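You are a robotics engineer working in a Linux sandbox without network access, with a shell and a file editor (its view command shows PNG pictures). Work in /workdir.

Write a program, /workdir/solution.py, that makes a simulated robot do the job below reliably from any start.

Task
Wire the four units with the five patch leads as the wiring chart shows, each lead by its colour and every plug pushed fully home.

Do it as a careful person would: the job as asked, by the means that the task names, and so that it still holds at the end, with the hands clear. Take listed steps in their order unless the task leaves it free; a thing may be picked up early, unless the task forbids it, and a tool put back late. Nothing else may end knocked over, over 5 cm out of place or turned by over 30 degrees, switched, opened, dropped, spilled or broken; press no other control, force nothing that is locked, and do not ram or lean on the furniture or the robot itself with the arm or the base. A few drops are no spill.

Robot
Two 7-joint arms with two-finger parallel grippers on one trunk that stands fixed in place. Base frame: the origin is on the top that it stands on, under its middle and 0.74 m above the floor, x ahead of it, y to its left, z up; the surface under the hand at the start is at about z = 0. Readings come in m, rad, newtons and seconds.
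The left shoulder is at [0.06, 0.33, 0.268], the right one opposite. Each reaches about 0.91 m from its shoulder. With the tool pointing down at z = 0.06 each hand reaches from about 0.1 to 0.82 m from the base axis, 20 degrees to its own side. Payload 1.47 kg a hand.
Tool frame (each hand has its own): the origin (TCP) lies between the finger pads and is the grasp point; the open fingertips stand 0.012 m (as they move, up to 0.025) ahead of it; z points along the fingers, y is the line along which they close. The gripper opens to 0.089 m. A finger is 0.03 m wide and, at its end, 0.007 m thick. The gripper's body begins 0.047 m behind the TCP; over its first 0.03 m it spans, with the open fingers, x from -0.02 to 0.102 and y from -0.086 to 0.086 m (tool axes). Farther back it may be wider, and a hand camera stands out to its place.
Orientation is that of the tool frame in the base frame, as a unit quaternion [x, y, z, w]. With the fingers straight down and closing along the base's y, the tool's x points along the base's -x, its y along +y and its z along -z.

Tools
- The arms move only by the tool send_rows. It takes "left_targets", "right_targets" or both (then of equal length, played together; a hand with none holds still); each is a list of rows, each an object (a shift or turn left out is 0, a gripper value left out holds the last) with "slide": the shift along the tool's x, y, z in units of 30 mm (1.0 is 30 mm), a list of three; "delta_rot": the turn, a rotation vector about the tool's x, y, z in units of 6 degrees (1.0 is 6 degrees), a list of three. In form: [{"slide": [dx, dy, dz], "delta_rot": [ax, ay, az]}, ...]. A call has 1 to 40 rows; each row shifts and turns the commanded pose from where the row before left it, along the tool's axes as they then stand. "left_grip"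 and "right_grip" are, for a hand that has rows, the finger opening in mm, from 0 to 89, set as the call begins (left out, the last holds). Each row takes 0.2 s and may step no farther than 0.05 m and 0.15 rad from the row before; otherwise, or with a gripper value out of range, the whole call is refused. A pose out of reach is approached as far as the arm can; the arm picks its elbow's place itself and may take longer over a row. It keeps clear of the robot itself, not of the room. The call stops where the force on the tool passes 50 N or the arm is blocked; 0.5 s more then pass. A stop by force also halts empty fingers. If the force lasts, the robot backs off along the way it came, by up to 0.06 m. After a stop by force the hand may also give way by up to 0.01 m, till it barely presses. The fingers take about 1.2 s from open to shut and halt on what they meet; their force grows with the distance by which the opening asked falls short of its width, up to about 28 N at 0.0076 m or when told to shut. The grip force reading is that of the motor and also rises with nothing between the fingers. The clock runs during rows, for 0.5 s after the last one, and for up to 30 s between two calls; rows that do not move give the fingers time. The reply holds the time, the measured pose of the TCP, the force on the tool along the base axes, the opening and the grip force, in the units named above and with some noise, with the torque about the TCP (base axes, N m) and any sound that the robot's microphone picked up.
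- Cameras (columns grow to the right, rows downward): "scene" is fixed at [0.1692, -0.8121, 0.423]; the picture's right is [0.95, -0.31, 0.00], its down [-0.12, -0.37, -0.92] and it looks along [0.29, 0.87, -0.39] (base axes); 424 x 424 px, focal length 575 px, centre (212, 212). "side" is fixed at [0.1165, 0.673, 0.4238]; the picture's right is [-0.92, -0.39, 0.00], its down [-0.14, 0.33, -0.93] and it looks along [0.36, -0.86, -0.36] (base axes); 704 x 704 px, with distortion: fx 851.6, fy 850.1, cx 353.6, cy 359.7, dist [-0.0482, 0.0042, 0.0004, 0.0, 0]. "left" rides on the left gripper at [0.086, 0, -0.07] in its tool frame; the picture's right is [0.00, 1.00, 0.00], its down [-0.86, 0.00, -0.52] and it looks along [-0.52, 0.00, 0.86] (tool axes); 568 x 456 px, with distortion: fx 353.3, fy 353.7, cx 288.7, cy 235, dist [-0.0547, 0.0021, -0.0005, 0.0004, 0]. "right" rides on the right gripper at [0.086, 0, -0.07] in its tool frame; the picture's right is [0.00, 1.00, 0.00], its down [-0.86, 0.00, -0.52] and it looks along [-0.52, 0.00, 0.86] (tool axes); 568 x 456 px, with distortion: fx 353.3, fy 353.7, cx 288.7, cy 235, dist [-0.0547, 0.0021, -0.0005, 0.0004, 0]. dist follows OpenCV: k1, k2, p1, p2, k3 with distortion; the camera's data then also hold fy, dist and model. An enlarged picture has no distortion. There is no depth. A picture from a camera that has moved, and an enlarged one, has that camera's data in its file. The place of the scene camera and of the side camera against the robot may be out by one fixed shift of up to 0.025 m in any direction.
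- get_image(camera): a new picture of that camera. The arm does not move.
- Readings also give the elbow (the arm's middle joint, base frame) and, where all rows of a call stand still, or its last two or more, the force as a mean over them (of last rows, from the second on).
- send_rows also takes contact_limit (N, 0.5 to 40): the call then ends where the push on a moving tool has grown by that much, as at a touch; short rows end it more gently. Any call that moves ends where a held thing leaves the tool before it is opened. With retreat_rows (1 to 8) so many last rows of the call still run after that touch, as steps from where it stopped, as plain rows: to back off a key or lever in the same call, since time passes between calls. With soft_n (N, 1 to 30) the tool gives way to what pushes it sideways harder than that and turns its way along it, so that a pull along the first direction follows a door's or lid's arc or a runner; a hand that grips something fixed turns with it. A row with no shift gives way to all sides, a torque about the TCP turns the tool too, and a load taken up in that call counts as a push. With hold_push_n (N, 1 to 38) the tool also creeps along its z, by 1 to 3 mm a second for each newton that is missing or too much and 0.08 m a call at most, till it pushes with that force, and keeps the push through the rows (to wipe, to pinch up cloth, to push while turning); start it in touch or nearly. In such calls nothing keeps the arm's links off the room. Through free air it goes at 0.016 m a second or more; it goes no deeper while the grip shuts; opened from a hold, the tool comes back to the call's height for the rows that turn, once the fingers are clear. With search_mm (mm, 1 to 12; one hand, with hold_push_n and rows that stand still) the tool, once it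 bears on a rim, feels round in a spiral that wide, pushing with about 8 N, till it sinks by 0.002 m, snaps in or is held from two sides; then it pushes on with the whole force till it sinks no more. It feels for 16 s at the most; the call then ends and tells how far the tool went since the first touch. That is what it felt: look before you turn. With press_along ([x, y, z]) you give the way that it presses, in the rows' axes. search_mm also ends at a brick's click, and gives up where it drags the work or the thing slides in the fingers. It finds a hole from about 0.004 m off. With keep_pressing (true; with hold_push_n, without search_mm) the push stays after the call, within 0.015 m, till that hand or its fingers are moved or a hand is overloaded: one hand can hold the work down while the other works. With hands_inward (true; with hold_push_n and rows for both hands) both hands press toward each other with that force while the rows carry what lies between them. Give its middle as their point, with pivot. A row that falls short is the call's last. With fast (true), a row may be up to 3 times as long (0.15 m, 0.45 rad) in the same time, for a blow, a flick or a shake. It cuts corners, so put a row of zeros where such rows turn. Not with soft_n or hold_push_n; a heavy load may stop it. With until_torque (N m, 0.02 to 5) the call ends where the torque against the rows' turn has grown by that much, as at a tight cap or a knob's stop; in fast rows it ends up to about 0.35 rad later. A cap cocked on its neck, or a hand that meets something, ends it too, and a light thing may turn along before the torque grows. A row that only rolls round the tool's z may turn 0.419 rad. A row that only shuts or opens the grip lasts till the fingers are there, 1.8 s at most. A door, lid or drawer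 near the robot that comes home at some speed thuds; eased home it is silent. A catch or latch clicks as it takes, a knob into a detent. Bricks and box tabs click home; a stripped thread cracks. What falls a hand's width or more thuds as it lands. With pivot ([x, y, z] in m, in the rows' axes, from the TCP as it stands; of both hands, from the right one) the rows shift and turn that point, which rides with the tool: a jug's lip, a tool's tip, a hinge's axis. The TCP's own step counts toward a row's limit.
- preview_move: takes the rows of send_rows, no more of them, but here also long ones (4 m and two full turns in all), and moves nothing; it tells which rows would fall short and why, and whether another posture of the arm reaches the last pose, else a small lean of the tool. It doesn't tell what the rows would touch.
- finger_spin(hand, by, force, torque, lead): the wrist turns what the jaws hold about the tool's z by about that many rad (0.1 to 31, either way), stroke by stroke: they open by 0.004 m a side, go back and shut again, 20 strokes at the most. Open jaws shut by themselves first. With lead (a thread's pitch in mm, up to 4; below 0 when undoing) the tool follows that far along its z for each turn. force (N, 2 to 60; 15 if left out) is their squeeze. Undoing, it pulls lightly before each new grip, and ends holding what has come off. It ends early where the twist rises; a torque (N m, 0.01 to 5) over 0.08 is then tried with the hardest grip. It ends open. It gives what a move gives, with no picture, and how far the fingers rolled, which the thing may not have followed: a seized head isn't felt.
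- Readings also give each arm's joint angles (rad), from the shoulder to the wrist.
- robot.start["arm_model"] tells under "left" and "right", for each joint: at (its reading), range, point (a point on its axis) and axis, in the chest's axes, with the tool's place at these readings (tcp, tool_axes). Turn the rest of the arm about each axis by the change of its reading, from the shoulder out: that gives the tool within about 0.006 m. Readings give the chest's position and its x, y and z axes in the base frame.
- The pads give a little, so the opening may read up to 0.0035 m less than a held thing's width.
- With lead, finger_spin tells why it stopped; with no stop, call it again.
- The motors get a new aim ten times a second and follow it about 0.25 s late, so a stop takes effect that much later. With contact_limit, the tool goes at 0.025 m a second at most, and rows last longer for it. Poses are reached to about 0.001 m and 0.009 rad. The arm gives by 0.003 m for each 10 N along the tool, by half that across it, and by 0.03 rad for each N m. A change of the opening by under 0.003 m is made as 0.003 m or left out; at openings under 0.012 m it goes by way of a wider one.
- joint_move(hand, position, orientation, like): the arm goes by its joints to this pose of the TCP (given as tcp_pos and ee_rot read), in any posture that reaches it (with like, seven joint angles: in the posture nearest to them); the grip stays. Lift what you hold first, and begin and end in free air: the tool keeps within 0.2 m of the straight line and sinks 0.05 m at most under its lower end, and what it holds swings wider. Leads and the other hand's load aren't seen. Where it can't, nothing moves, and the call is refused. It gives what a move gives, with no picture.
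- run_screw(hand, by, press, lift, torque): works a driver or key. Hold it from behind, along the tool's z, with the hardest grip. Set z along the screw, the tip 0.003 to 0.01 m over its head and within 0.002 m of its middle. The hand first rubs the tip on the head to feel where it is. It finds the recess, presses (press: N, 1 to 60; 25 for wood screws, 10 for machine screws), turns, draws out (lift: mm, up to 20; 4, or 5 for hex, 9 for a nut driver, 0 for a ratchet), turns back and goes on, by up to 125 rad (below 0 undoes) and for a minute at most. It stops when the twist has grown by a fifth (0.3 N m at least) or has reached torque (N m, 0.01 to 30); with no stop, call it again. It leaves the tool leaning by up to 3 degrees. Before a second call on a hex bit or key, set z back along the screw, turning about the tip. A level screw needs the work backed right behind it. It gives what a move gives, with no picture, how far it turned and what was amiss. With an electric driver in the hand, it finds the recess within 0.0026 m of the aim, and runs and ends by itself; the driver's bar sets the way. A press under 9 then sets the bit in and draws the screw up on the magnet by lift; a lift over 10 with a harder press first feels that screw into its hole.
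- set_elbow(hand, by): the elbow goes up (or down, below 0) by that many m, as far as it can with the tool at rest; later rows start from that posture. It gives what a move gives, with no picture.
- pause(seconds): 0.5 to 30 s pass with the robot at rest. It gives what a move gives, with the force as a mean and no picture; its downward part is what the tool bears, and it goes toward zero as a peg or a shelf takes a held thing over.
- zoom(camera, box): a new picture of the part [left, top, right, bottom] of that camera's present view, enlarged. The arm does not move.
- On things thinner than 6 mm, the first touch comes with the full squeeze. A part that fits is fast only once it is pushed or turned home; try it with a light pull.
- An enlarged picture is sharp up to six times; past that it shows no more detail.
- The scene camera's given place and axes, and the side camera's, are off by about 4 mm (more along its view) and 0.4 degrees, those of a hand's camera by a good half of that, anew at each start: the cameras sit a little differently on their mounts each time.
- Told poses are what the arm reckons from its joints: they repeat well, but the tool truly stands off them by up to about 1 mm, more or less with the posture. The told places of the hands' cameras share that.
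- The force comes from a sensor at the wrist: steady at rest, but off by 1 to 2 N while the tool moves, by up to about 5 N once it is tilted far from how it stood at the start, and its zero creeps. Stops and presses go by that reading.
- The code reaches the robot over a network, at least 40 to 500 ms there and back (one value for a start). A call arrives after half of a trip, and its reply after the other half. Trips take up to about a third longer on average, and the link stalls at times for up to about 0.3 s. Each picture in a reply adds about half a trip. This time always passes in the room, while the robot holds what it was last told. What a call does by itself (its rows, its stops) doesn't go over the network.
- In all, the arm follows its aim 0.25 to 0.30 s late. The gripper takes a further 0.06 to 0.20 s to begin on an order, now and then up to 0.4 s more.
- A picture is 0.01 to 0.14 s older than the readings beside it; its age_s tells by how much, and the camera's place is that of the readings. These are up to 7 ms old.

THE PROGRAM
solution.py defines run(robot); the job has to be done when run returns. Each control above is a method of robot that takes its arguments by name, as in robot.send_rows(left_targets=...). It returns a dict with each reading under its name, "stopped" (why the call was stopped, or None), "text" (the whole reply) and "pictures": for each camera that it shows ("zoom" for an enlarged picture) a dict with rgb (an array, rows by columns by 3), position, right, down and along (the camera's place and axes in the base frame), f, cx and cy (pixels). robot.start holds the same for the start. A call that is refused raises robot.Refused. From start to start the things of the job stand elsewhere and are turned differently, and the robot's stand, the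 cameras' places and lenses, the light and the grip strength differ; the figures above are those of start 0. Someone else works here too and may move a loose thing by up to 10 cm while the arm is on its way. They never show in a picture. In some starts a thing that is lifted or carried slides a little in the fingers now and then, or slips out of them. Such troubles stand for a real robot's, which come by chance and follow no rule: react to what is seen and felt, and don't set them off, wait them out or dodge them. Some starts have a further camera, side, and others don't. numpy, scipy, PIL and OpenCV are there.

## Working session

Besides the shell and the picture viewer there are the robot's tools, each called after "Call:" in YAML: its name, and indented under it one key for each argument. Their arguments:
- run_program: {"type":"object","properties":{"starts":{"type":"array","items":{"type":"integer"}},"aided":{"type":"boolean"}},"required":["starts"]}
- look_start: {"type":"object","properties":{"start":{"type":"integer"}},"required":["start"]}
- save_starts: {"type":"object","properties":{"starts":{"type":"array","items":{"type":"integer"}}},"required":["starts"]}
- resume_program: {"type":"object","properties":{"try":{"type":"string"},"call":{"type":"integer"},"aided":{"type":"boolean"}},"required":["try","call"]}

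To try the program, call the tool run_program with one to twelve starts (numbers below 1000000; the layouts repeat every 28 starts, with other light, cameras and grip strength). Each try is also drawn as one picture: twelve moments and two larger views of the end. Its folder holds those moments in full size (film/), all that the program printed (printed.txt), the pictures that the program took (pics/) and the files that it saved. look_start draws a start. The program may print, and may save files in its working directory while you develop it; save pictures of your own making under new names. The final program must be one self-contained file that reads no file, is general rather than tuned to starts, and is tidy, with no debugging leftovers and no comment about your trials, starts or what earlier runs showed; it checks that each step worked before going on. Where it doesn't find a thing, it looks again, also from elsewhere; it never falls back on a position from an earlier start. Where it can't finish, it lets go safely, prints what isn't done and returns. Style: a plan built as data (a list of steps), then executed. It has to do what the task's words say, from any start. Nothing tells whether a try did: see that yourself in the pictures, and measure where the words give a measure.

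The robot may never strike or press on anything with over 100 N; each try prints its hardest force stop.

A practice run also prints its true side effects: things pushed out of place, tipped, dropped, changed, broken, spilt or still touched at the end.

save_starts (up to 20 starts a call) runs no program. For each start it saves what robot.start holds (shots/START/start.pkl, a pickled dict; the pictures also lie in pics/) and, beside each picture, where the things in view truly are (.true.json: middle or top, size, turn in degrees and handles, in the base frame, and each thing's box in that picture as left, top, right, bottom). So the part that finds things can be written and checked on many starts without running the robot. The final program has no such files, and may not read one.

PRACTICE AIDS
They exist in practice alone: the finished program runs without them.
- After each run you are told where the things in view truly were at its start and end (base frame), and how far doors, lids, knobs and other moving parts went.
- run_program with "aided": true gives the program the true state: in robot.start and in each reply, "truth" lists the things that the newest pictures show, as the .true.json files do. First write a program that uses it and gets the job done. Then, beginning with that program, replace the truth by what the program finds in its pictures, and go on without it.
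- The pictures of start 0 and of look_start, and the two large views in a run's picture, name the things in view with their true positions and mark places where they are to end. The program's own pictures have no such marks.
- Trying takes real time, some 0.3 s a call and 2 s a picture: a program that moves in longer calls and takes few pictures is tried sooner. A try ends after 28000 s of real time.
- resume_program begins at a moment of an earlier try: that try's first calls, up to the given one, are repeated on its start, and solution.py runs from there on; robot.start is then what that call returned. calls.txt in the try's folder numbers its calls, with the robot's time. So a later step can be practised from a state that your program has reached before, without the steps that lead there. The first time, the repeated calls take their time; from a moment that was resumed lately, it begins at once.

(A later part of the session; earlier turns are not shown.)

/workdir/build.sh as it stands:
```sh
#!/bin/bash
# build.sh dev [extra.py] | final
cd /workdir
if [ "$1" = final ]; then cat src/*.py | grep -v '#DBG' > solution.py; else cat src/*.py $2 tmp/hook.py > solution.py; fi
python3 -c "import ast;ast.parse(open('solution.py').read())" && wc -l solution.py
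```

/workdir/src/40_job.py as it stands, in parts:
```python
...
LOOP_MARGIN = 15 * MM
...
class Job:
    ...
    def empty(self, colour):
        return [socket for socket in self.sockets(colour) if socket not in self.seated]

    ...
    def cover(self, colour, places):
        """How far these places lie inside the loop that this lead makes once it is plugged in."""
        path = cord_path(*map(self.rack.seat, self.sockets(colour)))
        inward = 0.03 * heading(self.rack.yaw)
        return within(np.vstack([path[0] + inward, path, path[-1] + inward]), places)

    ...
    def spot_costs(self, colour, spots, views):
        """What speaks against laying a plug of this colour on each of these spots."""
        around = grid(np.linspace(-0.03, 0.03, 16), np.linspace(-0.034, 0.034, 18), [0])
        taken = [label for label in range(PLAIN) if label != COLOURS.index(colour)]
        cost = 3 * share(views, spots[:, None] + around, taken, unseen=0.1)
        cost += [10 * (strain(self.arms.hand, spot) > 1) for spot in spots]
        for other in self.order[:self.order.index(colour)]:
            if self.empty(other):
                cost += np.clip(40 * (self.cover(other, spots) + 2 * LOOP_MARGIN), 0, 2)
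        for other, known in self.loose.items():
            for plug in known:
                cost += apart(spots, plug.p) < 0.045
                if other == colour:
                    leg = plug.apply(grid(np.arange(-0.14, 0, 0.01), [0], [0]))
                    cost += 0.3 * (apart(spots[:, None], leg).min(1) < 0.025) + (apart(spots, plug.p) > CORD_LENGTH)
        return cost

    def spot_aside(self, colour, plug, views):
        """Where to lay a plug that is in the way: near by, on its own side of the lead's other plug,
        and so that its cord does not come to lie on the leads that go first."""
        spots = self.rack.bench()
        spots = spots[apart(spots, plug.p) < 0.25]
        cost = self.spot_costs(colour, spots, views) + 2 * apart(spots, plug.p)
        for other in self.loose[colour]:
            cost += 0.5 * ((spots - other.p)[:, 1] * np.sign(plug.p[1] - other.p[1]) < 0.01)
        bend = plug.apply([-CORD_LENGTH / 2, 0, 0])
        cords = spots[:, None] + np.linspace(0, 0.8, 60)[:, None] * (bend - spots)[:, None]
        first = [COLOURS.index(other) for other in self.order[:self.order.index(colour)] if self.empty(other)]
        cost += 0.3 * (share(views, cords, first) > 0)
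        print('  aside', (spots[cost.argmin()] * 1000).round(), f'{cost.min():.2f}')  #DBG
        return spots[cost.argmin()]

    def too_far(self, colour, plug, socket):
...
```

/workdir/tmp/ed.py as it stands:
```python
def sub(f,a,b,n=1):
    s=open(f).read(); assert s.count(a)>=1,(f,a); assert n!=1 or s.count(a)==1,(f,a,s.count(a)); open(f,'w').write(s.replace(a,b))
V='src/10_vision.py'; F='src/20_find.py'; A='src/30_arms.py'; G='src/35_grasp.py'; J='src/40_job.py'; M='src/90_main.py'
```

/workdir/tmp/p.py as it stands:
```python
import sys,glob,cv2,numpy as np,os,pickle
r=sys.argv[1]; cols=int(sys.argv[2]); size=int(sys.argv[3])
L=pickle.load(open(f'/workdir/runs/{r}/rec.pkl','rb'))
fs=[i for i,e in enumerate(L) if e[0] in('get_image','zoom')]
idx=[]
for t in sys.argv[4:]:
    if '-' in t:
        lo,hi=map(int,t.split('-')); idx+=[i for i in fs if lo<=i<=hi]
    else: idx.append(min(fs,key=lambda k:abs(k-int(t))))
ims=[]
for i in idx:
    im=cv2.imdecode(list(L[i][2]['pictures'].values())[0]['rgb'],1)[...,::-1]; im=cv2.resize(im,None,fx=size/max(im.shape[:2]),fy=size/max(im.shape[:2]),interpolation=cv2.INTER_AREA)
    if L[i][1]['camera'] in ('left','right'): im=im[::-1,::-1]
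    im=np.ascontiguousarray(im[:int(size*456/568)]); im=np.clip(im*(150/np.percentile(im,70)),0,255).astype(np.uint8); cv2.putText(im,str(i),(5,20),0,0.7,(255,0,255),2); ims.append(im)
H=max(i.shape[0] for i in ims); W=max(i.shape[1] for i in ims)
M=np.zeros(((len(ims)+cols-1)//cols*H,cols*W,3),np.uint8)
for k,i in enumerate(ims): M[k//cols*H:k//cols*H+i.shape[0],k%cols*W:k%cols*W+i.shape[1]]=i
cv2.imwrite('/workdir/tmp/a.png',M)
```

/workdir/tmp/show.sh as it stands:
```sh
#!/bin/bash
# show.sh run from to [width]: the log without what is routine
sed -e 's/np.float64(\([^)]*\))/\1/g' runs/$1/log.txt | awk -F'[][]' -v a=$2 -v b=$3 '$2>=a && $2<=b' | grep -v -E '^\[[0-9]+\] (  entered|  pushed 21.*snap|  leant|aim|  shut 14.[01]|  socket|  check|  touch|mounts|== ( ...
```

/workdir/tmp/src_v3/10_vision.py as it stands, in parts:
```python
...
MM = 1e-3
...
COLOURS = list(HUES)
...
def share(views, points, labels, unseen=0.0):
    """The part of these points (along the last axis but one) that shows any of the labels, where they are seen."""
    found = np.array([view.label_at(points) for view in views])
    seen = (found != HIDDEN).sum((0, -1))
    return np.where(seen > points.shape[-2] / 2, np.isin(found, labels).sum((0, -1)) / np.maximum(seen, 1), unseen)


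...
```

```bash
cd /workdir && python3 - <<'E'
exec(open('/workdir/tmp/ed.py').read())
sub(J,'''        for other in self.order[:self.order.index(colour)]:
            if self.empty(other):
                cost += np.clip(40 * (self.cover(other, spots) + 2 * LOOP_MARGIN), 0, 2)
''','''        for other in self.order[:self.order.index(colour)]:
            weight = 1 if self.empty(other) else 0.15
            cost += weight * np.clip(40 * (self.cover(other, spots) + 2 * LOOP_MARGIN), 0, 2)
''')
sub(J,'''        cords = spots[:, None] + np.linspace(0, 0.8, 60)[:, None] * (bend - spots)[:, None]
        first = [COLOURS.index(other) for other in self.order[:self.order.index(colour)] if self.empty(other)]
        cost += 0.3 * (share(views, cords, first) > 0)
''','''        cords = spots[:, None] + np.linspace(0, 0.8, 60)[:, None] * (bend - spots)[:, None]
        for other in self.order[:self.order.index(colour)]:
            if self.empty(other):
                cost += 0.3 * (share(views, cords, COLOURS.index(other)) > 0)
                cost += [0.2 * (self.cover(other, cord[::10]).max() > -5 * MM) for cord in cords]
''')
sub(J,'and so that its cord does not come to lie on the leads that go first.','and so that its cord keeps off the leads that go first and their loops.')
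E
python3 tmp/t24.py 015 018 2>&1 | tail -60; ./build.sh dev
```

```text
015_start14 order orange green blue red yellow 4.3 over ['or']
     red from green [415.  21.]  aside [300.  85.   7.] 0.26
     red from green [417. -45.]  aside [321. -65.   7.] 0.20
/015_start2 order orange green red yellow blue 5.7 over ['rg', 'bg']
     blue from red [ 406. -292.]  aside [ 349. -314.    7.] 0.14
015_start23 order orange red green yellow blue 1.7 over ['or']
     green from red [ 326. -189.]  aside [ 300. -173.    7.] 0.11
015_start26 order orange green blue red yellow 7.1 over ['rg']
     yellow from orange [433. 180.]  aside [219. 166.   7.] 0.43
     red from green [359. -17.]  aside [300. -64.   7.] 0.21
     red from green [340.   9.]  aside [289.  76.   7.] 0.17
018_start10 order orange green blue red yellow 11.9 over ['ry', 'or', 'oy', 'yr', 'yo', 'gb']
     yellow from orange [306. 133.]  aside [282. 196.   7.] 0.14
     red from green [367. -18.]  aside [261. -64.   7.] 0.23
018_start13 order blue red yellow orange green 2.7 over ['ro', 'rg']
     red from blue [369. -88.]  aside [349. -64.   7.] 0.10
018_start15 order orange blue red yellow green 3.0 over ['or', 'go']
018_start22 order orange green blue red yellow 5.5 over ['rg', 'gb']
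     yellow from orange [329. 128.]  aside [230. 116.   7.] 0.22
     red from green [365. -14.]  aside [249. -34.   7.] 0.23
018_start24 order orange green blue red yellow 3.4 over []
     yellow from orange [396. 178.]  aside [271. 227.   7.] 0.27
     red from green [321.  12.]  aside [291.  77.   7.] 0.14
018_start25 order orange green blue red yellow 2.0 over []
     red from green [349. -52.]  aside [260. -94.   7.] 0.20
018_start26 order red orange green yellow blue 8.4 over ['ro', 'rg']
     green from red [ 359. -180.]  aside [ 290. -134.    7.] 0.17
     blue from red [ 375. -224.]  aside [ 270. -264.    7.] 0.29
     blue from red [ 376. -291.]  aside [ 400. -313.    7.] 0.07
     yellow from orange [433. 181.]  aside [219. 166.   7.] 0.43
018_start27 order orange green red yellow blue 2.1 over []
     red from green [376.  -2.]  aside [331.  86.   7.] 0.22
/018_start6 order orange green red yellow blue 1.9 over ['gr']
     blue from red [ 358. -262.]  aside [ 290. -304.    7.] 0.16
/018_start7 order orange green blue red yellow 6.2 over ['ro', 'or']
     yellow from orange [396. 169.]  aside [352. 216.   7.] 0.13
     red from green [306.   6.]  aside [281. -54.   7.] 0.13
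     red from green [339.  63.]  aside [321.  86.   7.] 0.10
1620 solution.py
```

Call:
run_program:
  starts: [24,26,13,7,10,15,4,5,9,16,19,21]

```text
start 24: the program ran to its end; ended at 715 s after 380 calls; force stops 0; side effects: none; picture: runs/019_start24/film.png
truly, at the start (base frame, m): orange patch lead middle [0.3, 0.073, 0.003]; orange patch plug middle [0.418, 0.091, 0.007], turned -97.0 degrees; orange patch plug middle [0.409, 0.026, 0.007], turned -97.0 degrees; green patch lead middle [0.222, -0.236, 0.003]; green patch plug middle [0.308, -0.155, 0.007], turned -61.0 degrees; green patch plug middle [0.34, -0.213, 0.007], turned -63.0 degrees; yellow patch lead middle [0.281, 0.166, 0.003]; yellow patch plug middle [0.374, 0.24, 0.007], turned -68.0 degrees; yellow patch plug middle [0.399, 0.179, 0.007], turned -68.0 degrees; blue patch lead middle [0.27, -0.319, 0.003]; blue patch plug middle [0.385, -0.283, 0.007], turned -89.0 degrees; blue patch plug middle [0.384, -0.349, 0.007], turned -90.0 degrees; red patch lead middle [0.213, -0.032, 0.003]; red patch plug middle [0.324, 0.012, 0.007], turned -84.0 degrees; red patch plug middle [0.33, -0.054, 0.007], turned -84.0 degrees; small parts carton middle [0.575, 0.258, 0.045], turned -88.0 degrees
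truly, at the end (base frame, m): orange patch lead middle [0.338, 0.145, 0.019]; orange patch plug middle [0.45, 0.178, 0.036], turned -90.0 degrees; orange patch plug middle [0.45, 0.108, 0.036], turned -90.0 degrees; green patch lead middle [0.339, 0.01, 0.018]; green patch plug middle [0.45, 0.064, 0.036], turned -90.0 degrees; green patch plug middle [0.45, -0.044, 0.036], turned -90.0 degrees; yellow patch lead middle [0.349, -0.087, 0.022]; yellow patch plug middle [0.45, 0.02, 0.036], turned -90.0 degrees; yellow patch plug middle [0.45, -0.196, 0.036], turned -90.0 degrees; blue patch lead middle [0.342, -0.163, 0.018]; blue patch plug middle [0.451, -0.088, 0.036], turned -90.0 degrees; blue patch plug middle [0.451, -0.24, 0.036], turned -90.0 degrees; red patch lead middle [0.342, -0.208, 0.019]; red patch plug middle [0.451, -0.132, 0.036], turned -90.0 degrees; red patch plug middle [0.451, -0.284, 0.036], turned -90.0 degrees; brass thumb nut middle [0.297, 0.379, 0.009], turned -90.0 degrees
[378]   check 6 left 0.17
[380] real 832 cpu 29 pictures 118

start 26: the program ran to its end; ended at 948 s after 477 calls; force stops 0; side effects: none; picture: runs/019_start26/film.png
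truly, at the start (base frame, m): orange patch lead middle [0.299, 0.049, 0.003]; orange patch plug middle [0.405, 0.089, 0.007], turned -77.0 degrees; orange patch plug middle [0.419, 0.025, 0.007], turned -78.0 degrees; green patch lead middle [0.261, -0.121, 0.003]; green patch plug middle [0.38, -0.118, 0.007], turned -104.0 degrees; green patch plug middle [0.362, -0.182, 0.007], turned -105.0 degrees; yellow patch lead middle [0.319, 0.167, 0.003]; yellow patch plug middle [0.411, 0.242, 0.007], turned -67.0 degrees; yellow patch plug middle [0.437, 0.182, 0.007], turned -67.0 degrees; blue patch lead middle [0.265, -0.259, 0.003]; blue patch plug middle [0.379, -0.225, 0.007], turned -90.0 degrees; blue patch plug middle [0.379, -0.291, 0.007], turned -90.0 degrees; red patch lead middle [0.25, -0.051, 0.004]; red patch plug middle [0.344, 0.01, 0.007], turned -71.0 degrees; red patch plug middle [0.363, -0.016, 0.007], turned -61.0 degrees; small parts carton middle [0.575, 0.258, 0.045], turned -88.0 degrees
truly, at the end (base frame, m): orange patch lead middle [0.339, 0.157, 0.018]; orange patch plug middle [0.45, 0.178, 0.036], turned -90.0 degrees; orange patch plug middle [0.45, 0.108, 0.036], turned -90.0 degrees; green patch lead middle [0.339, 0.009, 0.018]; green patch plug middle [0.45, 0.064, 0.036], turned -90.0 degrees; green patch plug middle [0.45, -0.044, 0.036], turned -90.0 degrees; yellow patch lead middle [0.349, -0.089, 0.022]; yellow patch plug middle [0.45, 0.02, 0.036], turned -90.0 degrees; yellow patch plug middle [0.451, -0.196, 0.036], turned -90.0 degrees; blue patch lead middle [0.342, -0.163, 0.018]; blue patch plug middle [0.451, -0.088, 0.036], turned -90.0 degrees; blue patch plug middle [0.451, -0.24, 0.036], turned -90.0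 degrees; red patch lead middle [0.342, -0.208, 0.02]; red patch plug middle [0.451, -0.132, 0.036], turned -90.0 degrees; red patch plug middle [0.451, -0.284, 0.036], turned -90.0 degrees; brass thumb nut middle [0.297, 0.379, 0.009], turned -90.0 degrees
[475]   check 9 right -0.35
[477] real 1071 cpu 38 pictures 144

start 13: the program ran to its end; ended at 736 s after 405 calls; force stops 0; side effects: none; picture: runs/019_start13/film.png
truly, at the start (base frame, m): orange patch lead middle [0.317, 0.021, 0.003]; orange patch plug middle [0.402, 0.104, 0.007], turned -61.0 degrees; orange patch plug middle [0.433, 0.046, 0.007], turned -61.0 degrees; green patch lead middle [0.155, -0.125, 0.003]; green patch plug middle [0.25, -0.054, 0.007], turned -70.0 degrees; green patch plug middle [0.273, -0.116, 0.007], turned -70.0 degrees; yellow patch lead middle [0.212, 0.192, 0.003]; yellow patch plug middle [0.329, 0.214, 0.007], turned -96.0 degrees; yellow patch plug middle [0.322, 0.148, 0.007], turned -96.0 degrees; blue patch lead middle [0.314, -0.349, 0.003]; blue patch plug middle [0.404, -0.272, 0.007], turned -66.0 degrees; blue patch plug middle [0.431, -0.332, 0.007], turned -66.0 degrees; red patch lead middle [0.273, -0.031, 0.007]; red patch plug middle [0.391, -0.025, 0.007], turned -105.0 degrees; red patch plug middle [0.374, -0.089, 0.007], turned -105.0 degrees; small parts carton middle [0.575, 0.258, 0.045], turned -88.0 degrees
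truly, at the end (base frame, m): orange patch lead middle [0.338, 0.145, 0.018]; orange patch plug middle [0.45, 0.178, 0.036], turned -90.0 degrees; orange patch plug middle [0.45, 0.108, 0.036], turned -90.0 degrees; green patch lead middle [0.339, 0.011, 0.019]; green patch plug middle [0.45, 0.064, 0.036], turned -90.0 degrees; green patch plug middle [0.45, -0.044, 0.036], turned -90.0 degrees; yellow patch lead middle [0.35, -0.088, 0.021]; yellow patch plug middle [0.45, 0.02, 0.036], turned -90.0 degrees; yellow patch plug middle [0.45, -0.196, 0.036], turned -90.0 degrees; blue patch lead middle [0.342, -0.167, 0.018]; blue patch plug middle [0.45, -0.088, 0.036], turned -90.0 degrees; blue patch plug middle [0.45, -0.24, 0.036], turned -90.0 degrees; red patch lead middle [0.342, -0.209, 0.021]; red patch plug middle [0.45, -0.132, 0.036], turned -90.0 degrees; red patch plug middle [0.45, -0.284, 0.036], turned -90.0 degrees; brass thumb nut middle [0.297, 0.379, 0.009], turned -90.0 degrees
[403]   check 3 left 0.41
[405] real 853 cpu 32 pictures 118

start 7: the program ran to its end; ended at 783 s after 401 calls; force stops 0; side effects: none; picture: runs/019_start7/film.png
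truly, at the start (base frame, m): orange patch lead middle [0.3, 0.092, 0.004]; orange patch plug middle [0.417, 0.115, 0.007], turned -100.0 degrees; orange patch plug middle [0.405, 0.05, 0.007], turned -100.0 degrees; green patch lead middle [0.22, -0.155, 0.003]; green patch plug middle [0.337, -0.136, 0.007], turned -97.0 degrees; green patch plug middle [0.329, -0.202, 0.007], turned -97.0 degrees; yellow patch lead middle [0.295, 0.229, 0.003]; yellow patch plug middle [0.414, 0.233, 0.007], turned -104.0 degrees; yellow patch plug middle [0.398, 0.169, 0.007], turned -104.0 degrees; blue patch lead middle [0.251, -0.285, 0.003]; blue patch plug middle [0.369, -0.272, 0.007], turned -100.0 degrees; blue patch plug middle [0.358, -0.337, 0.007], turned -100.0 degrees; red patch lead middle [0.225, 0.092, 0.003]; red patch plug middle [0.34, 0.063, 0.007], turned -120.0 degrees; red patch plug middle [0.307, 0.006, 0.007], turned -120.0 degrees; small parts carton middle [0.575, 0.258, 0.045], turned -88.0 degrees
truly, at the end (base frame, m): orange patch lead middle [0.342, 0.131, 0.018]; orange patch plug middle [0.45, 0.178, 0.036], turned -90.0 degrees; orange patch plug middle [0.45, 0.108, 0.036], turned -90.0 degrees; green patch lead middle [0.339, 0.009, 0.018]; green patch plug middle [0.45, 0.064, 0.036], turned -90.0 degrees; green patch plug middle [0.45, -0.044, 0.036], turned -90.0 degrees; yellow patch lead middle [0.349, -0.087, 0.022]; yellow patch plug middle [0.45, 0.02, 0.036], turned -90.0 degrees; yellow patch plug middle [0.451, -0.196, 0.036], turned -90.0 degrees; blue patch lead middle [0.342, -0.163, 0.018]; blue patch plug middle [0.451, -0.088, 0.036], turned -90.0 degrees; blue patch plug middle [0.451, -0.24, 0.036], turned -90.0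 degrees; red patch lead middle [0.342, -0.206, 0.018]; red patch plug middle [0.451, -0.132, 0.036], turned -90.0 degrees; red patch plug middle [0.451, -0.284, 0.036], turned -90.0 degrees; brass thumb nut middle [0.297, 0.379, 0.009], turned -90.0 degrees
[399]   check 6 left 0.56
[401] real 898 cpu 32 pictures 118

start 10: the program ran to its end; ended at 1124 s after 591 calls; force stops 1, the hardest at 50 N; side effects: none; picture: runs/019_start10/film.png
truly, at the start (base frame, m): orange patch lead middle [0.308, 0.107, 0.006]; orange patch plug middle [0.429, 0.108, 0.007], turned -113.0 degrees; orange patch plug middle [0.403, 0.047, 0.007], turned -112.0 degrees; green patch lead middle [0.225, -0.166, 0.003]; green patch plug middle [0.343, -0.153, 0.007], turned -100.0 degrees; green patch plug middle [0.332, -0.218, 0.007], turned -100.0 degrees; yellow patch lead middle [0.221, 0.052, 0.004]; yellow patch plug middle [0.307, 0.135, 0.007], turned -63.0 degrees; yellow patch plug middle [0.338, 0.076, 0.007], turned -63.0 degrees; blue patch lead middle [0.322, -0.269, 0.003]; blue patch plug middle [0.412, -0.187, 0.007], turned -69.0 degrees; blue patch plug middle [0.435, -0.249, 0.007], turned -69.0 degrees; red patch lead middle [0.254, 0.009, 0.004]; red patch plug middle [0.37, -0.019, 0.007], turned -118.0 degrees; red patch plug middle [0.338, -0.076, 0.007], turned -121.0 degrees; small parts carton middle [0.575, 0.258, 0.045], turned -88.0 degrees
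truly, at the end (base frame, m): orange patch lead middle [0.399, 0.074, 0.034]; orange patch plug middle [0.45, 0.178, 0.036], turned -89.0 degrees; orange patch plug middle [0.45, 0.108, 0.036], turned -90.0 degrees; green patch lead middle [0.342, 0.003, 0.018]; green patch plug middle [0.45, 0.064, 0.036], turned -90.0 degrees; green patch plug middle [0.45, -0.044, 0.036], turned -90.0 degrees; yellow patch lead middle [0.377, -0.105, 0.029]; yellow patch plug middle [0.451, -0.196, 0.036], turned -90.0 degrees; yellow patch plug middle [0.45, 0.02, 0.036], turned -2.0 degrees; blue patch lead middle [0.345, -0.165, 0.021]; blue patch plug middle [0.45, -0.088, 0.036], turned -90.0 degrees; blue patch plug middle [0.451, -0.24, 0.036], turned -90.0 degrees; red patch lead middle [0.37, -0.179, 0.024]; red patch plug middle [0.451, -0.284, 0.036], turned -91.0 degrees; red patch plug middle [0.45, -0.132, 0.036], turned -89.0 degrees; brass thumb nut middle [0.297, 0.379, 0.009], turned -90.0 degrees
[589]   check 7 left -0.36
[591] real 1392 cpu 51 pictures 185

start 15: the program ran to its end; ended at 877 s after 423 calls; force stops 0; side effects: none; picture: runs/019_start15/film.png
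truly, at the start (base frame, m): orange patch lead middle [0.321, -0.02, 0.004]; orange patch plug middle [0.423, 0.014, 0.007], turned -89.0 degrees; orange patch plug middle [0.424, -0.052, 0.007], turned -89.0 degrees; green patch lead middle [0.156, -0.082, 0.003]; green patch plug middle [0.272, -0.055, 0.007], turned -93.0 degrees; green patch plug middle [0.269, -0.121, 0.007], turned -93.0 degrees; yellow patch lead middle [0.306, 0.259, 0.003]; yellow patch plug middle [0.425, 0.26, 0.007], turned -105.0 degrees; yellow patch plug middle [0.407, 0.197, 0.007], turned -105.0 degrees; blue patch lead middle [0.224, -0.265, 0.003]; blue patch plug middle [0.343, -0.273, 0.007], turned -110.0 degrees; blue patch plug middle [0.32, -0.335, 0.007], turned -110.0 degrees; red patch lead middle [0.221, 0.029, 0.003]; red patch plug middle [0.334, 0.067, 0.007], turned -88.0 degrees; red patch plug middle [0.337, 0.001, 0.007], turned -88.0 degrees; wiring chart middle [0.647, -0.056, 0.148], turned -90.0 degrees
truly, at the end (base frame, m): orange patch lead middle [0.356, 0.117, 0.019]; orange patch plug middle [0.45, 0.178, 0.036], turned -90.0 degrees; orange patch plug middle [0.45, 0.108, 0.036], turned -89.0 degrees; green patch lead middle [0.339, 0.013, 0.018]; green patch plug middle [0.45, 0.064, 0.036], turned -90.0 degrees; green patch plug middle [0.45, -0.044, 0.036], turned -90.0 degrees; yellow patch lead middle [0.366, -0.058, 0.02]; yellow patch plug middle [0.45, 0.02, 0.036], turned -90.0 degrees; yellow patch plug middle [0.451, -0.196, 0.036], turned -90.0 degrees; blue patch lead middle [0.343, -0.158, 0.016]; blue patch plug middle [0.451, -0.088, 0.036], turned -90.0 degrees; blue patch plug middle [0.451, -0.24, 0.036], turned -90.0 degrees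; red patch lead middle [0.342, -0.207, 0.018]; red patch plug middle [0.451, -0.132, 0.036], turned -90.0 degrees; red patch plug middle [0.451, -0.284, 0.036], turned -90.0 degrees; brass thumb nut middle [0.297, 0.379, 0.009], turned -90.0 degrees
[420]   give way [0.7 1.3 0. ]
[423] real 950 cpu 30 pictures 123

start 4: the program ran to its end; ended at 944 s after 441 calls; force stops 0; side effects: none; picture: runs/019_start4/film.png
truly, at the start (base frame, m): orange patch lead middle [0.292, 0.082, 0.003]; orange patch plug middle [0.41, 0.083, 0.007], turned -106.0 degrees; orange patch plug middle [0.392, 0.019, 0.007], turned -106.0 degrees; green patch lead middle [0.234, -0.195, 0.003]; green patch plug middle [0.341, -0.145, 0.007], turned -81.0 degrees; green patch plug middle [0.351, -0.21, 0.007], turned -81.0 degrees; yellow patch lead middle [0.261, 0.23, 0.003]; yellow patch plug middle [0.374, 0.193, 0.007], turned -124.0 degrees; yellow patch plug middle [0.337, 0.138, 0.007], turned -124.0 degrees; blue patch lead middle [0.288, -0.345, 0.003]; blue patch plug middle [0.378, -0.267, 0.007], turned -65.0 degrees; blue patch plug middle [0.406, -0.327, 0.007], turned -65.0 degrees; red patch lead middle [0.32, -0.07, 0.003]; red patch plug middle [0.435, -0.038, 0.007], turned -90.0 degrees; red patch plug middle [0.434, -0.104, 0.007], turned -90.0 degrees; wiring chart middle [0.647, -0.05, 0.148], turned -90.0 degrees
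truly, at the end (base frame, m): orange patch lead middle [0.338, 0.14, 0.018]; orange patch plug middle [0.45, 0.178, 0.036], turned -90.0 degrees; orange patch plug middle [0.45, 0.108, 0.036], turned -90.0 degrees; green patch lead middle [0.339, 0.012, 0.018]; green patch plug middle [0.45, 0.064, 0.036], turned -90.0 degrees; green patch plug middle [0.45, -0.044, 0.036], turned -90.0 degrees; yellow patch lead middle [0.35, -0.088, 0.02]; yellow patch plug middle [0.45, 0.02, 0.036], turned -90.0 degrees; yellow patch plug middle [0.451, -0.196, 0.036], turned -90.0 degrees; blue patch lead middle [0.342, -0.163, 0.019]; blue patch plug middle [0.45, -0.088, 0.036], turned -90.0 degrees; blue patch plug middle [0.45, -0.24, 0.036], turned -90.0 degrees; red patch lead middle [0.342, -0.206, 0.017]; red patch plug middle [0.451, -0.132, 0.036], turned -90.0 degrees; red patch plug middle [0.451, -0.284, 0.036], turned -90.0 degrees; small parts carton middle [0.575, 0.342, 0.045], turned -90.0 degrees
[439]   check 3 left -0.15
[441] real 959 cpu 34 pictures 133

start 5: the program ran to its end; ended at 813 s after 464 calls; force stops 0; side effects: none; picture: runs/019_start5/film.png
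truly, at the start (base frame, m): orange patch lead middle [0.278, 0.092, 0.003]; orange patch plug middle [0.396, 0.106, 0.007], turned -99.0 degrees; orange patch plug middle [0.385, 0.041, 0.007], turned -99.0 degrees; green patch lead middle [0.175, -0.089, 0.003]; green patch plug middle [0.291, -0.059, 0.007], turned -92.0 degrees; green patch plug middle [0.289, -0.125, 0.007], turned -92.0 degrees; yellow patch lead middle [0.264, 0.219, 0.003]; yellow patch plug middle [0.383, 0.21, 0.007], turned -110.0 degrees; yellow patch plug middle [0.36, 0.148, 0.007], turned -110.0 degrees; blue patch lead middle [0.305, -0.288, 0.003]; blue patch plug middle [0.423, -0.306, 0.007], turned -115.0 degrees; blue patch plug middle [0.395, -0.366, 0.007], turned -115.0 degrees; red patch lead middle [0.298, -0.142, 0.003]; red patch plug middle [0.395, -0.074, 0.007], turned -71.0 degrees; red patch plug middle [0.416, -0.136, 0.007], turned -71.0 degrees; small parts carton middle [0.575, 0.258, 0.045], turned -88.0 degrees
truly, at the end (base frame, m): orange patch lead middle [0.338, 0.143, 0.018]; orange patch plug middle [0.45, 0.178, 0.036], turned -90.0 degrees; orange patch plug middle [0.45, 0.108, 0.036], turned -90.0 degrees; green patch lead middle [0.339, 0.01, 0.018]; green patch plug middle [0.45, 0.064, 0.036], turned -90.0 degrees; green patch plug middle [0.45, -0.044, 0.036], turned -90.0 degrees; yellow patch lead middle [0.352, -0.085, 0.02]; yellow patch plug middle [0.45, 0.02, 0.036], turned -90.0 degrees; yellow patch plug middle [0.451, -0.196, 0.036], turned -90.0 degrees; blue patch lead middle [0.343, -0.174, 0.019]; blue patch plug middle [0.451, -0.088, 0.036], turned -90.0 degrees; blue patch plug middle [0.45, -0.24, 0.036], turned -90.0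 degrees; red patch lead middle [0.345, -0.192, 0.018]; red patch plug middle [0.451, -0.132, 0.036], turned -90.0 degrees; red patch plug middle [0.451, -0.284, 0.036], turned -90.0 degrees; brass thumb nut middle [0.297, 0.379, 0.009], turned -90.0 degrees
[462]   check 3 left -0.06
[464] real 942 cpu 34 pictures 148

start 9: the program ran to its end; ended at 1503 s after 711 calls; force stops 0; side effects: none; picture: runs/019_start9/film.png
truly, at the start (base frame, m): orange patch lead middle [0.285, 0.024, 0.003]; orange patch plug middle [0.368, 0.108, 0.007], turned -61.0 degrees; orange patch plug middle [0.401, 0.051, 0.007], turned -61.0 degrees; green patch lead middle [0.174, -0.08, 0.003]; green patch plug middle [0.285, -0.039, 0.007], turned -86.0 degrees; green patch plug middle [0.29, -0.105, 0.007], turned -86.0 degrees; yellow patch lead middle [0.273, 0.185, 0.003]; yellow patch plug middle [0.385, 0.225, 0.007], turned -86.0 degrees; yellow patch plug middle [0.389, 0.159, 0.007], turned -86.0 degrees; blue patch lead middle [0.222, -0.292, 0.003]; blue patch plug middle [0.33, -0.242, 0.007], turned -81.0 degrees; blue patch plug middle [0.34, -0.308, 0.007], turned -81.0 degrees; red patch lead middle [0.257, -0.115, 0.004]; red patch plug middle [0.356, -0.048, 0.007], turned -72.0 degrees; red patch plug middle [0.376, -0.111, 0.007], turned -73.0 degrees; wiring chart middle [0.64, -0.038, 0.148], turned -90.0 degrees
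truly, at the end (base frame, m): orange patch lead middle [0.338, 0.145, 0.018]; orange patch plug middle [0.45, 0.178, 0.036], turned -90.0 degrees; orange patch plug middle [0.45, 0.108, 0.036], turned -90.0 degrees; green patch lead middle [0.171, -0.037, 0.003]; green patch plug middle [0.284, -0.056, 0.007], turned -113.0 degrees; green patch plug middle [0.274, -0.091, 0.007], turned -104.0 degrees; yellow patch lead middle [0.349, -0.088, 0.024]; yellow patch plug middle [0.45, 0.02, 0.036], turned -90.0 degrees; yellow patch plug middle [0.451, -0.196, 0.036], turned -90.0 degrees; blue patch lead middle [0.342, -0.165, 0.018]; blue patch plug middle [0.45, -0.088, 0.036], turned -90.0 degrees; blue patch plug middle [0.451, -0.24, 0.036], turned -90.0 degrees; red patch lead middle [0.141, -0.061, 0.004]; red patch plug middle [0.289, -0.076, 0.007], turned -111.0 degrees; red patch plug middle [0.115, -0.207, 0.007], turned -173.0 degrees; wiring chart middle [0.64, -0.038, 0.148], turned -90.0 degrees
[711] OUT OF TIME
[711] real 1274 cpu 67 pictures 193

start 16: the program ran to its end; ended at 1021 s after 443 calls; force stops 0; side effects: none; picture: runs/019_start16/film.png
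truly, at the start (base frame, m): orange patch lead middle [0.298, 0.095, 0.003]; orange patch plug middle [0.415, 0.115, 0.007], turned -96.0 degrees; orange patch plug middle [0.408, 0.049, 0.007], turned -96.0 degrees; green patch lead middle [0.205, -0.125, 0.004]; green patch plug middle [0.322, -0.102, 0.007], turned -95.0 degrees; green patch plug middle [0.316, -0.167, 0.007], turned -95.0 degrees; yellow patch lead middle [0.29, 0.265, 0.003]; yellow patch plug middle [0.409, 0.262, 0.007], turned -107.0 degrees; yellow patch plug middle [0.389, 0.199, 0.007], turned -107.0 degrees; blue patch lead middle [0.263, -0.361, 0.003]; blue patch plug middle [0.36, -0.292, 0.007], turned -71.0 degrees; blue patch plug middle [0.382, -0.355, 0.007], turned -71.0 degrees; red patch lead middle [0.272, -0.097, 0.003]; red patch plug middle [0.373, -0.035, 0.007], turned -75.0 degrees; red patch plug middle [0.391, -0.099, 0.007], turned -75.0 degrees; wiring chart middle [0.647, -0.05, 0.148], turned -90.0 degrees
truly, at the end (base frame, m): orange patch lead middle [0.338, 0.144, 0.018]; orange patch plug middle [0.45, 0.178, 0.036], turned -90.0 degrees; orange patch plug middle [0.45, 0.108, 0.036], turned -90.0 degrees; green patch lead middle [0.342, 0.022, 0.017]; green patch plug middle [0.45, 0.064, 0.036], turned -90.0 degrees; green patch plug middle [0.45, -0.044, 0.036], turned -90.0 degrees; yellow patch lead middle [0.35, -0.088, 0.019]; yellow patch plug middle [0.45, 0.02, 0.036], turned -90.0 degrees; yellow patch plug middle [0.451, -0.196, 0.036], turned -90.0 degrees; blue patch lead middle [0.342, -0.163, 0.019]; blue patch plug middle [0.45, -0.088, 0.036], turned -90.0 degrees; blue patch plug middle [0.451, -0.24, 0.036], turned -90.0 degrees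; red patch lead middle [0.342, -0.206, 0.017]; red patch plug middle [0.45, -0.132, 0.036], turned -90.0 degrees; red patch plug middle [0.451, -0.284, 0.036], turned -90.0 degrees; white bleeder resistor middle [0.402, 0.368, 0.02], turned -90.0 degrees
[441]   check 6 left -0.11
[443] real 1043 cpu 34 pictures 130

start 19: the program ran to its end; ended at 774 s after 416 calls; force stops 0; side effects: none; picture: runs/019_start19/film.png
truly, at the start (base frame, m): orange patch lead middle [0.229, 0.074, 0.003]; orange patch plug middle [0.348, 0.084, 0.007], turned -101.0 degrees; orange patch plug middle [0.335, 0.019, 0.007], turned -101.0 degrees; green patch lead middle [0.182, -0.146, 0.003]; green patch plug middle [0.295, -0.11, 0.007], turned -89.0 degrees; green patch plug middle [0.297, -0.176, 0.007], turned -88.0 degrees; yellow patch lead middle [0.217, 0.171, 0.003]; yellow patch plug middle [0.329, 0.211, 0.007], turned -87.0 degrees; yellow patch plug middle [0.333, 0.145, 0.007], turned -87.0 degrees; blue patch lead middle [0.321, -0.366, 0.003]; blue patch plug middle [0.409, -0.285, 0.007], turned -64.0 degrees; blue patch plug middle [0.438, -0.344, 0.007], turned -64.0 degrees; red patch lead middle [0.315, -0.106, 0.003]; red patch plug middle [0.424, -0.059, 0.007], turned -83.0 degrees; red patch plug middle [0.432, -0.125, 0.007], turned -83.0 degrees; wiring chart middle [0.647, -0.05, 0.148], turned -90.0 degrees
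truly, at the end (base frame, m): orange patch lead middle [0.338, 0.144, 0.018]; orange patch plug middle [0.45, 0.178, 0.036], turned -90.0 degrees; orange patch plug middle [0.45, 0.108, 0.036], turned -90.0 degrees; green patch lead middle [0.339, 0.012, 0.017]; green patch plug middle [0.45, 0.064, 0.036], turned -90.0 degrees; green patch plug middle [0.45, -0.044, 0.036], turned -90.0 degrees; yellow patch lead middle [0.35, -0.087, 0.02]; yellow patch plug middle [0.45, 0.02, 0.036], turned -90.0 degrees; yellow patch plug middle [0.451, -0.196, 0.036], turned -90.0 degrees; blue patch lead middle [0.342, -0.163, 0.019]; blue patch plug middle [0.45, -0.088, 0.036], turned -90.0 degrees; blue patch plug middle [0.451, -0.24, 0.036], turned -90.0 degrees; red patch lead middle [0.342, -0.203, 0.017]; red patch plug middle [0.451, -0.132, 0.036], turned -90.0 degrees; red patch plug middle [0.45, -0.284, 0.036], turned -91.0 degrees; brass thumb nut middle [0.297, 0.379, 0.009], turned -90.0 degrees
[414]   check 3 left 0.18
[416] real 865 cpu 33 pictures 124

start 21: the program ran to its end; ended at 1501 s after 806 calls; force stops 0; side effects: none; picture: runs/019_start21/film.png
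truly, at the start (base frame, m): orange patch lead middle [0.313, 0.074, 0.003]; orange patch plug middle [0.429, 0.1, 0.007], turned -94.0 degrees; orange patch plug middle [0.425, 0.034, 0.007], turned -94.0 degrees; green patch lead middle [0.205, -0.128, 0.004]; green patch plug middle [0.299, -0.057, 0.007], turned -69.0 degrees; green patch plug middle [0.324, -0.118, 0.007], turned -69.0 degrees; yellow patch lead middle [0.271, 0.208, 0.003]; yellow patch plug middle [0.377, 0.263, 0.007], turned -79.0 degrees; yellow patch plug middle [0.39, 0.198, 0.007], turned -79.0 degrees; blue patch lead middle [0.319, -0.256, 0.003]; blue patch plug middle [0.43, -0.214, 0.007], turned -86.0 degrees; blue patch plug middle [0.435, -0.28, 0.007], turned -86.0 degrees; red patch lead middle [0.281, -0.07, 0.003]; red patch plug middle [0.396, -0.039, 0.007], turned -91.0 degrees; red patch plug middle [0.394, -0.105, 0.007], turned -91.0 degrees; wiring chart middle [0.647, -0.046, 0.148], turned -90.0 degrees
truly, at the end (base frame, m): orange patch lead middle [0.338, 0.141, 0.018]; orange patch plug middle [0.45, 0.178, 0.036], turned -90.0 degrees; orange patch plug middle [0.45, 0.108, 0.036], turned -90.0 degrees; green patch lead middle [0.153, -0.069, 0.003]; green patch plug middle [0.244, -0.132, 0.007], turned -141.0 degrees; green patch plug middle [0.238, -0.148, 0.007], turned -121.0 degrees; yellow patch lead middle [0.35, -0.087, 0.019]; yellow patch plug middle [0.45, 0.02, 0.036], turned -90.0 degrees; yellow patch plug middle [0.45, -0.196, 0.036], turned -90.0 degrees; blue patch lead middle [0.341, -0.164, 0.019]; blue patch plug middle [0.45, -0.088, 0.036], turned -89.0 degrees; blue patch plug middle [0.45, -0.24, 0.036], turned -91.0 degrees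; red patch lead middle [0.342, -0.204, 0.017]; red patch plug middle [0.45, -0.132, 0.036], turned -90.0 degrees; red patch plug middle [0.45, -0.284, 0.036], turned -91.0 degrees; brass thumb nut middle [0.297, 0.379, 0.009], turned -90.0 degrees
[806] OUT OF TIME
[806] real 1310 cpu 73 pictures 259
```

```bash
cd /workdir && cat > tmp/sum.sh <<'E'
#!/bin/bash
# sum.sh run-prefix: only the unusual lines, run together
for d in runs/$1*; do echo "## $d"; grep -E '^\[[0-9]+\] (order|[a-z_]+: |draw |== press|== unplug|== check|== set_aside|lay down|Not done|OUT|Traceback|  searched|  give way)|Error' $d/log.txt | sed -E "s/ +/ /g; s/plug_in: //; s/the //g; s/\. /,/g; s/, ?7\.\]/]/; s/(searched [0-9.]+).*/\1/; s/draw ([a-z]+) .*/draw \1/; s/== set_aside \('([a-z])[a-z]*', '([a-z])[a-z]*'\).*/ASIDE \1<\2/; s/lay down at/lay/" | cut -c1-${2:-90} | awk '{k=$0; sub(/^\[[0-9]+\] /,"",k); if(s[k]++<2) printf "%s; ", $0}'; echo; done
E
tmp/sum.sh 019
```

```text
## runs/019_start10
[39] order orange green blue red yellow 9.9 over ['ry', 'or', 'oy', 'yr', 'gb']; [43] ASIDE y<o; [56] lay [242,196] 0.181; [114] ASIDE r<g; [127] lay [271,-64] 0.000; [248] lead caught on something; [248] give way [-2.2 -1.3 0,]; [351] lay [351,-5] 0.432; [354] yellow plug has shifted too far in fingers; [365] fingers shut to 14.4 mm at yellow plug; [377] lay [291,66] 0.303; [388] draw yellow; [388] draw_back: a seated lead lies in way of yellow one; [398] fingers shut to 15.1 mm at yellow plug; [408] fingers meet something at yellow plug; [417] draw yellow; [417] draw_back: a seated lead lies in way of yellow one; [427] lead caught on something; [449] fingers meet something at yellow plug; [465] == check 1 904.6; [534] lay [351,-5] 0.464; [537] yellow plug is not seen in fingers; [563] == check 2 1074.7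; 
## runs/019_start13
[39] order blue red yellow orange green 2.7 over ['ro', 'rg']; [44] ASIDE r<b; [57] lay [359,-64] 0.000; [174] lay [219,-54] 0.064; [294] draw green; [313] fingers meet something at green plug; [327] lay [229,-84] 0.018; [380] == check 1 700.4; 
## runs/019_start15
[39] order orange blue red yellow green 3.0 over ['or', 'go']; [211] lay [230,-33] 0.069; [285] draw green; [302] draw green; [333] lay [200,-63] 0.158; [373] lay [300,-33] 0.319; [376] green plug is not seen in fingers; [398] == check 1 837.0; [420] give way [0.7 1.3 0,]; 
## runs/019_start16
[39] order orange green red yellow blue 3.8 over ['gr']; [96] ASIDE r<g; [109] lay [280,-54] 0.000; [129] lay [340,66] 0.014; [132] green plug is not seen in fingers; [162] ASIDE r<g; [175] lay [240,-84] 0.000; [190] fingers meet something at green plug; [202] lay [200,-34] 0.099; [214] fingers shut to 14.5 mm at green plug; [308] lay [230,-44] 0.020; [352] fingers meet something at yellow plug; [420] == check 1 981.5; 
## runs/019_start19
[39] order orange green red yellow blue 3.2 over ['gr']; [43] ASIDE y<o; [56] lay [232,176] 0.000; [144] ASIDE r<g; [157] lay [371,-74] 0.000; [179] lay [331,-44] 0.122; [182] green plug has shifted too far in fingers; [207] ASIDE b<r; [221] lay [ 390,-314] 0.010; [292] lay [231,-54] 0.014; [393] == check 1 744.4; 
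## runs/019_start21
[39] order red orange green yellow blue 5.7 over ['gr']; [44] ASIDE b<r; [57] lay [ 401,-324] 0.000; [64] ASIDE b<r; [77] lay [ 291,-285] 0.000; [97] searched 10.9; [112] ASIDE g<r; [120] set_aside: green plug cannot be taken to set it aside; [121] ASIDE g<r; [129] set_aside: green plug cannot be taken to set it aside; [282] draw green; [302] draw green; [343] fingers meet something at green plug; [365] fingers meet something at green plug; [508] give way [-0.4 1.3 0,]; [539] lay [230,-45] 0.041; [651] == check 1 1210.0; [745] give way [ 2,-0.6 0,]; [766] draw_back: fingers meet something in bend of green cord; [792] give way [-1.3 -0.7 0,]; [805] draw_back: fingers meet something in bend of green cord; [806] OUT OF TIME; 
## runs/019_start24
[39] order orange green blue red yellow 3.4 over []; [43] ASIDE y<o; [56] lay [281,227] 0.021; [112] ASIDE r<g; [125] lay [261,67] 0.000; [243] lay [ 240,-203] 0.040; [308] lay [231,-53] 0.015; [357] == check 1 682.2; 
## runs/019_start26
[39] order orange green blue red yellow 7.1 over ['rg']; [43] ASIDE y<o; [56] lay [309,227] 0.010; [113] ASIDE r<g; [126] lay [299,-63] 0.094; [133] ASIDE r<g; [146] lay [289,76] 0.000; [194] searched 11.1; [271] lay [ 240,-194] 0.062; [291] lay [ 340,-283] 0.012; [294] red plug has shifted too far in fingers; [354] lay [229,-54] 0.015; [374] lay [229,-54] 1.057; [402] lay [189,-74] 0.028; [450] == check 1 902.7; 
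## runs/019_start4
[39] order orange green red yellow blue 4.7 over []; [43] ASIDE y<o; [57] lay [231,176] 0.000; [116] ASIDE r<g; [129] lay [370,-74] 0.000; [188] ASIDE b<r; [201] lay [ 319,-304] 0.000; [269] lay [230,-54] 0.015; [283] lay [230,-54] 1.056; [293] draw yellow; [296] draw_back: fingers meet something in bend of yellow cord; [303] draw yellow; [418] == check 1 907.5; 
## runs/019_start5
[39] order orange green red yellow blue 1.5 over ['gr']; [43] ASIDE y<o; [56] lay [289,195] 0.002; [179] searched 10.7; [227] lay [230,-55] 0.018; [273] lay [339,15] 0.350; [276] yellow plug has shifted too far in fingers; [307] draw blue; [307] draw_back: bend of blue cord is out of reach; [316] draw blue; [316] draw_back: bend of blue cord is out of reach; [323] == unplug 1 586.2; [329] lay [ 341,-295] 0.156; [332] == check 1 610.2; [396] == check 1 720.0; [441] == check 2 783.3; 
## runs/019_start7
[39] order orange green blue red yellow 6.2 over ['ro', 'or']; [43] ASIDE y<o; [56] lay [352,216] 0.000; [113] ASIDE r<g; [126] lay [281,-54] 0.000; [249] lay [ 241,-204] 0.039; [319] lay [231,-54] 0.016; [374] == check 1 733.6; 
## runs/019_start9
[39] order blue red yellow orange green 2.4 over ['rg']; [44] ASIDE r<b; [57] lay [ 241,-154] 0.000; [64] ASIDE r<b; [77] lay [ 241,-174] 0.000; [122] lay [ 191,-134] 0.353; [172] draw_back: left hand did not get to [-0.02 -0.12 0.2 ]: it fell short; [179] draw blue; [193] draw blue; [239] left hand did not get to [ 0.11 -0.2 0.08]: it fell short; [251] left hand did not get to [ 0.11 -0.2 0.08]: it fell short; [271] draw red; [277] draw_back: fingers meet something in bend of red cord; [321] draw red; [323] draw_back: joint_move was refused: it found no way there; nothing moved; [397] draw_back: fingers meet something in bend of red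 cord; [487] lay [211,-84] 0.418; [615] fingers meet something at green plug; [615] give way [-0.3 1.4 0,]; [626] draw green; [629] draw_back: fingers meet something in bend of green cord; [641] draw green; [641] draw_back: a seated lead lies in way of green one; [655] draw_back: fingers meet something in bend of green cord; [658] joint_move was refused: it found no way there; nothing moved; [680] fingers meet something at green plug; [690] draw_back: a seated lead lies in way of green one; [690] give way [-0.2 -1.3 -0,]; [711] OUT OF TIME; 
```

```bash
cd /workdir && tmp/show.sh 019_start21 100 130 130 | cut -c1-150; tmp/show.sh 019_start21 270 400 130 | grep -v -E '== |loose' | cut -c1-120;  python3 tmp/p.py 019_start21 4 420 30 42 114 120 278 280 298 300 318 340 362 600
```

```text
[108] == clear_place red 1 201.1
[112] loose r(396 -37 6 37) o(422 35 7 -2)(425 101 7 -3) y(374 261 5 12)(386 197 9 11) g(330 -134 7 18)(325 -118 6 4) b(345 -320 4
[112] == set_aside ('green', 'red') 1 205.7
[118] loose r(396 -38 6 36) o(426 100 7 -4)(421 34 8 -3) y(374 261 5 12)(386 197 9 11) g(325 -119 7 3)(329 -134 6 20) b(296 -279 5
[120] take green [ 329.5 -133.8    6.4] 20 pitch 4 again [-0.3 -0.4 -0. ] 0.87
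[120]   grasp [-10.0, 22.0, 1.5] entry [34, 0]  1.63 plain 3.22
[120] set_aside: the green plug cannot be taken to set it aside
[121] == set_aside ('green', 'red') 2 222.3
[127] loose r(396 -38 6 36) o(421 34 8 -4)(426 100 8 -3) y(374 261 5 12)(386 197 9 11) g(325 -119 7 4)(329 -134 7 20) b(296 -279 6
[129] take green [ 329.4 -133.8    6.6] 20 pitch 4 again [-0.3 -0.3 -0. ] 0.83
[129]   grasp [-10.0, 22.0, 1.5] entry [34, 0]  1.63 plain 3.20
[129] set_aside: the green plug cannot be taken to set it aside
[130] == clear_place red 2 238.4
[279] take green [ 342.5 -163.4    7.2] -9 pitch -4 again [-0.5  0.3 -0. ] 0.72
[279]   grasp [-10.0, 22.0, 1.5] entry [34, 0]  1.63 plain 5.10
[282] draw green [ 151. -159.    2.] [ 173. -159.    2.] [-53.  96.   0.] left
[288]   drawn [-52.8  95.8  -0.5] [0.  0.  0.1]
[299] take green [ 274.2 -137.5    6.2] -31 pitch 2 again [-0.7 -0.  -0. ] 0.98
[299]   grasp [6.0, 22.0, 1.5] entry [0, 0]  3.20 plain 3.20
[302] draw green [ 98. -72.   2.] [120. -72.   2.] [ -0. 110.   0.] right
[307]   drawn [-0.6 36.2  0.1] [-0.2  0.2  0.5]
[314] take green [ 263.2 -128.     6.5] -39 pitch -0 again [ 0.9 -0.6 -0. ] 1.00
[314]   grasp [6.0, 22.0, 1.5] entry [0, 0]  3.20 plain 3.20
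[316] draw green [ 97. -48.   2.] [119. -48.   2.] [ -0. 110.   0.] right
[321]   drawn [ 0.6 10.  -0.2] [-0.6  0.2  0.1]
[328] take green [ 263.5 -128.4    6. ] -38 pitch 0 again [ 0.7 -0.4 -0. ] 1.00
[328]   grasp [6.0, 22.0, 1.5] entry [0, 0]  3.20 plain 3.20
[330] draw green [ 97. -48.   2.] [119. -48.   2.] [ -0. 110.   0.] right
[335]   drawn [ 0.2 11.8 -0.2] [-0.1  0.   0.1]
[342] take green [ 263.3 -128.2    6.7] -38 pitch 0 again [ 0.4 -0.2 -0. ] 0.98
[342]   grasp [6.0, 22.0, 1.5] entry [0, 0]  3.20 plain 3.20
[343] plug_in: the fingers meet something at the green plug
[350] take green [ 263.4 -128.3    6.4] -39 pitch 0 again [ 0.6 -0.5 -0. ] 1.00
[350]   grasp [6.0, 22.0, 1.5] entry [0, 0] sweep 3.50 plain 3.90
[352] draw green [ 97. -48.   2.] [119. -48.   2.] [ -0. 110.   0.] right
[357]   drawn [-0.2 10.7  0. ] [-0.4  0.2  0.2]
[364] take green [ 263.3 -128.3    6.4] -39 pitch 1 again [ 0.3 -0.3 -0. ] 0.98
[364]   grasp [6.0, 22.0, 1.5] entry [0, 0]  3.20 plain 3.20
[365] plug_in: the fingers meet something at the green plug
[372] take green [ 263.3 -128.6    6.5] -39 pitch 3 again [ 0.2 -0.2 -0. ] 0.98
[372]   grasp [6.0, 22.0, 1.5] entry [0, 0] sweep 3.50 plain 3.90
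[375] plug_in: the fingers meet something at the green plug
[382] take green [ 263.4 -128.4    7. ] -39 pitch 1 again [ 0.2 -0.4 -0. ] 1.00
[382]   grasp [6.0, 22.0, 1.5] entry [0, -12] sweep 3.54 plain 3.90
[385] plug_in: the fingers meet something at the green plug
[392] draw green [ 97. -47.   2.] [119. -47.   2.] [ -0. 110.   0.] right
[397]   drawn [ 0.1 11.4  0.1] [-0.4  0.1  0.2]
```

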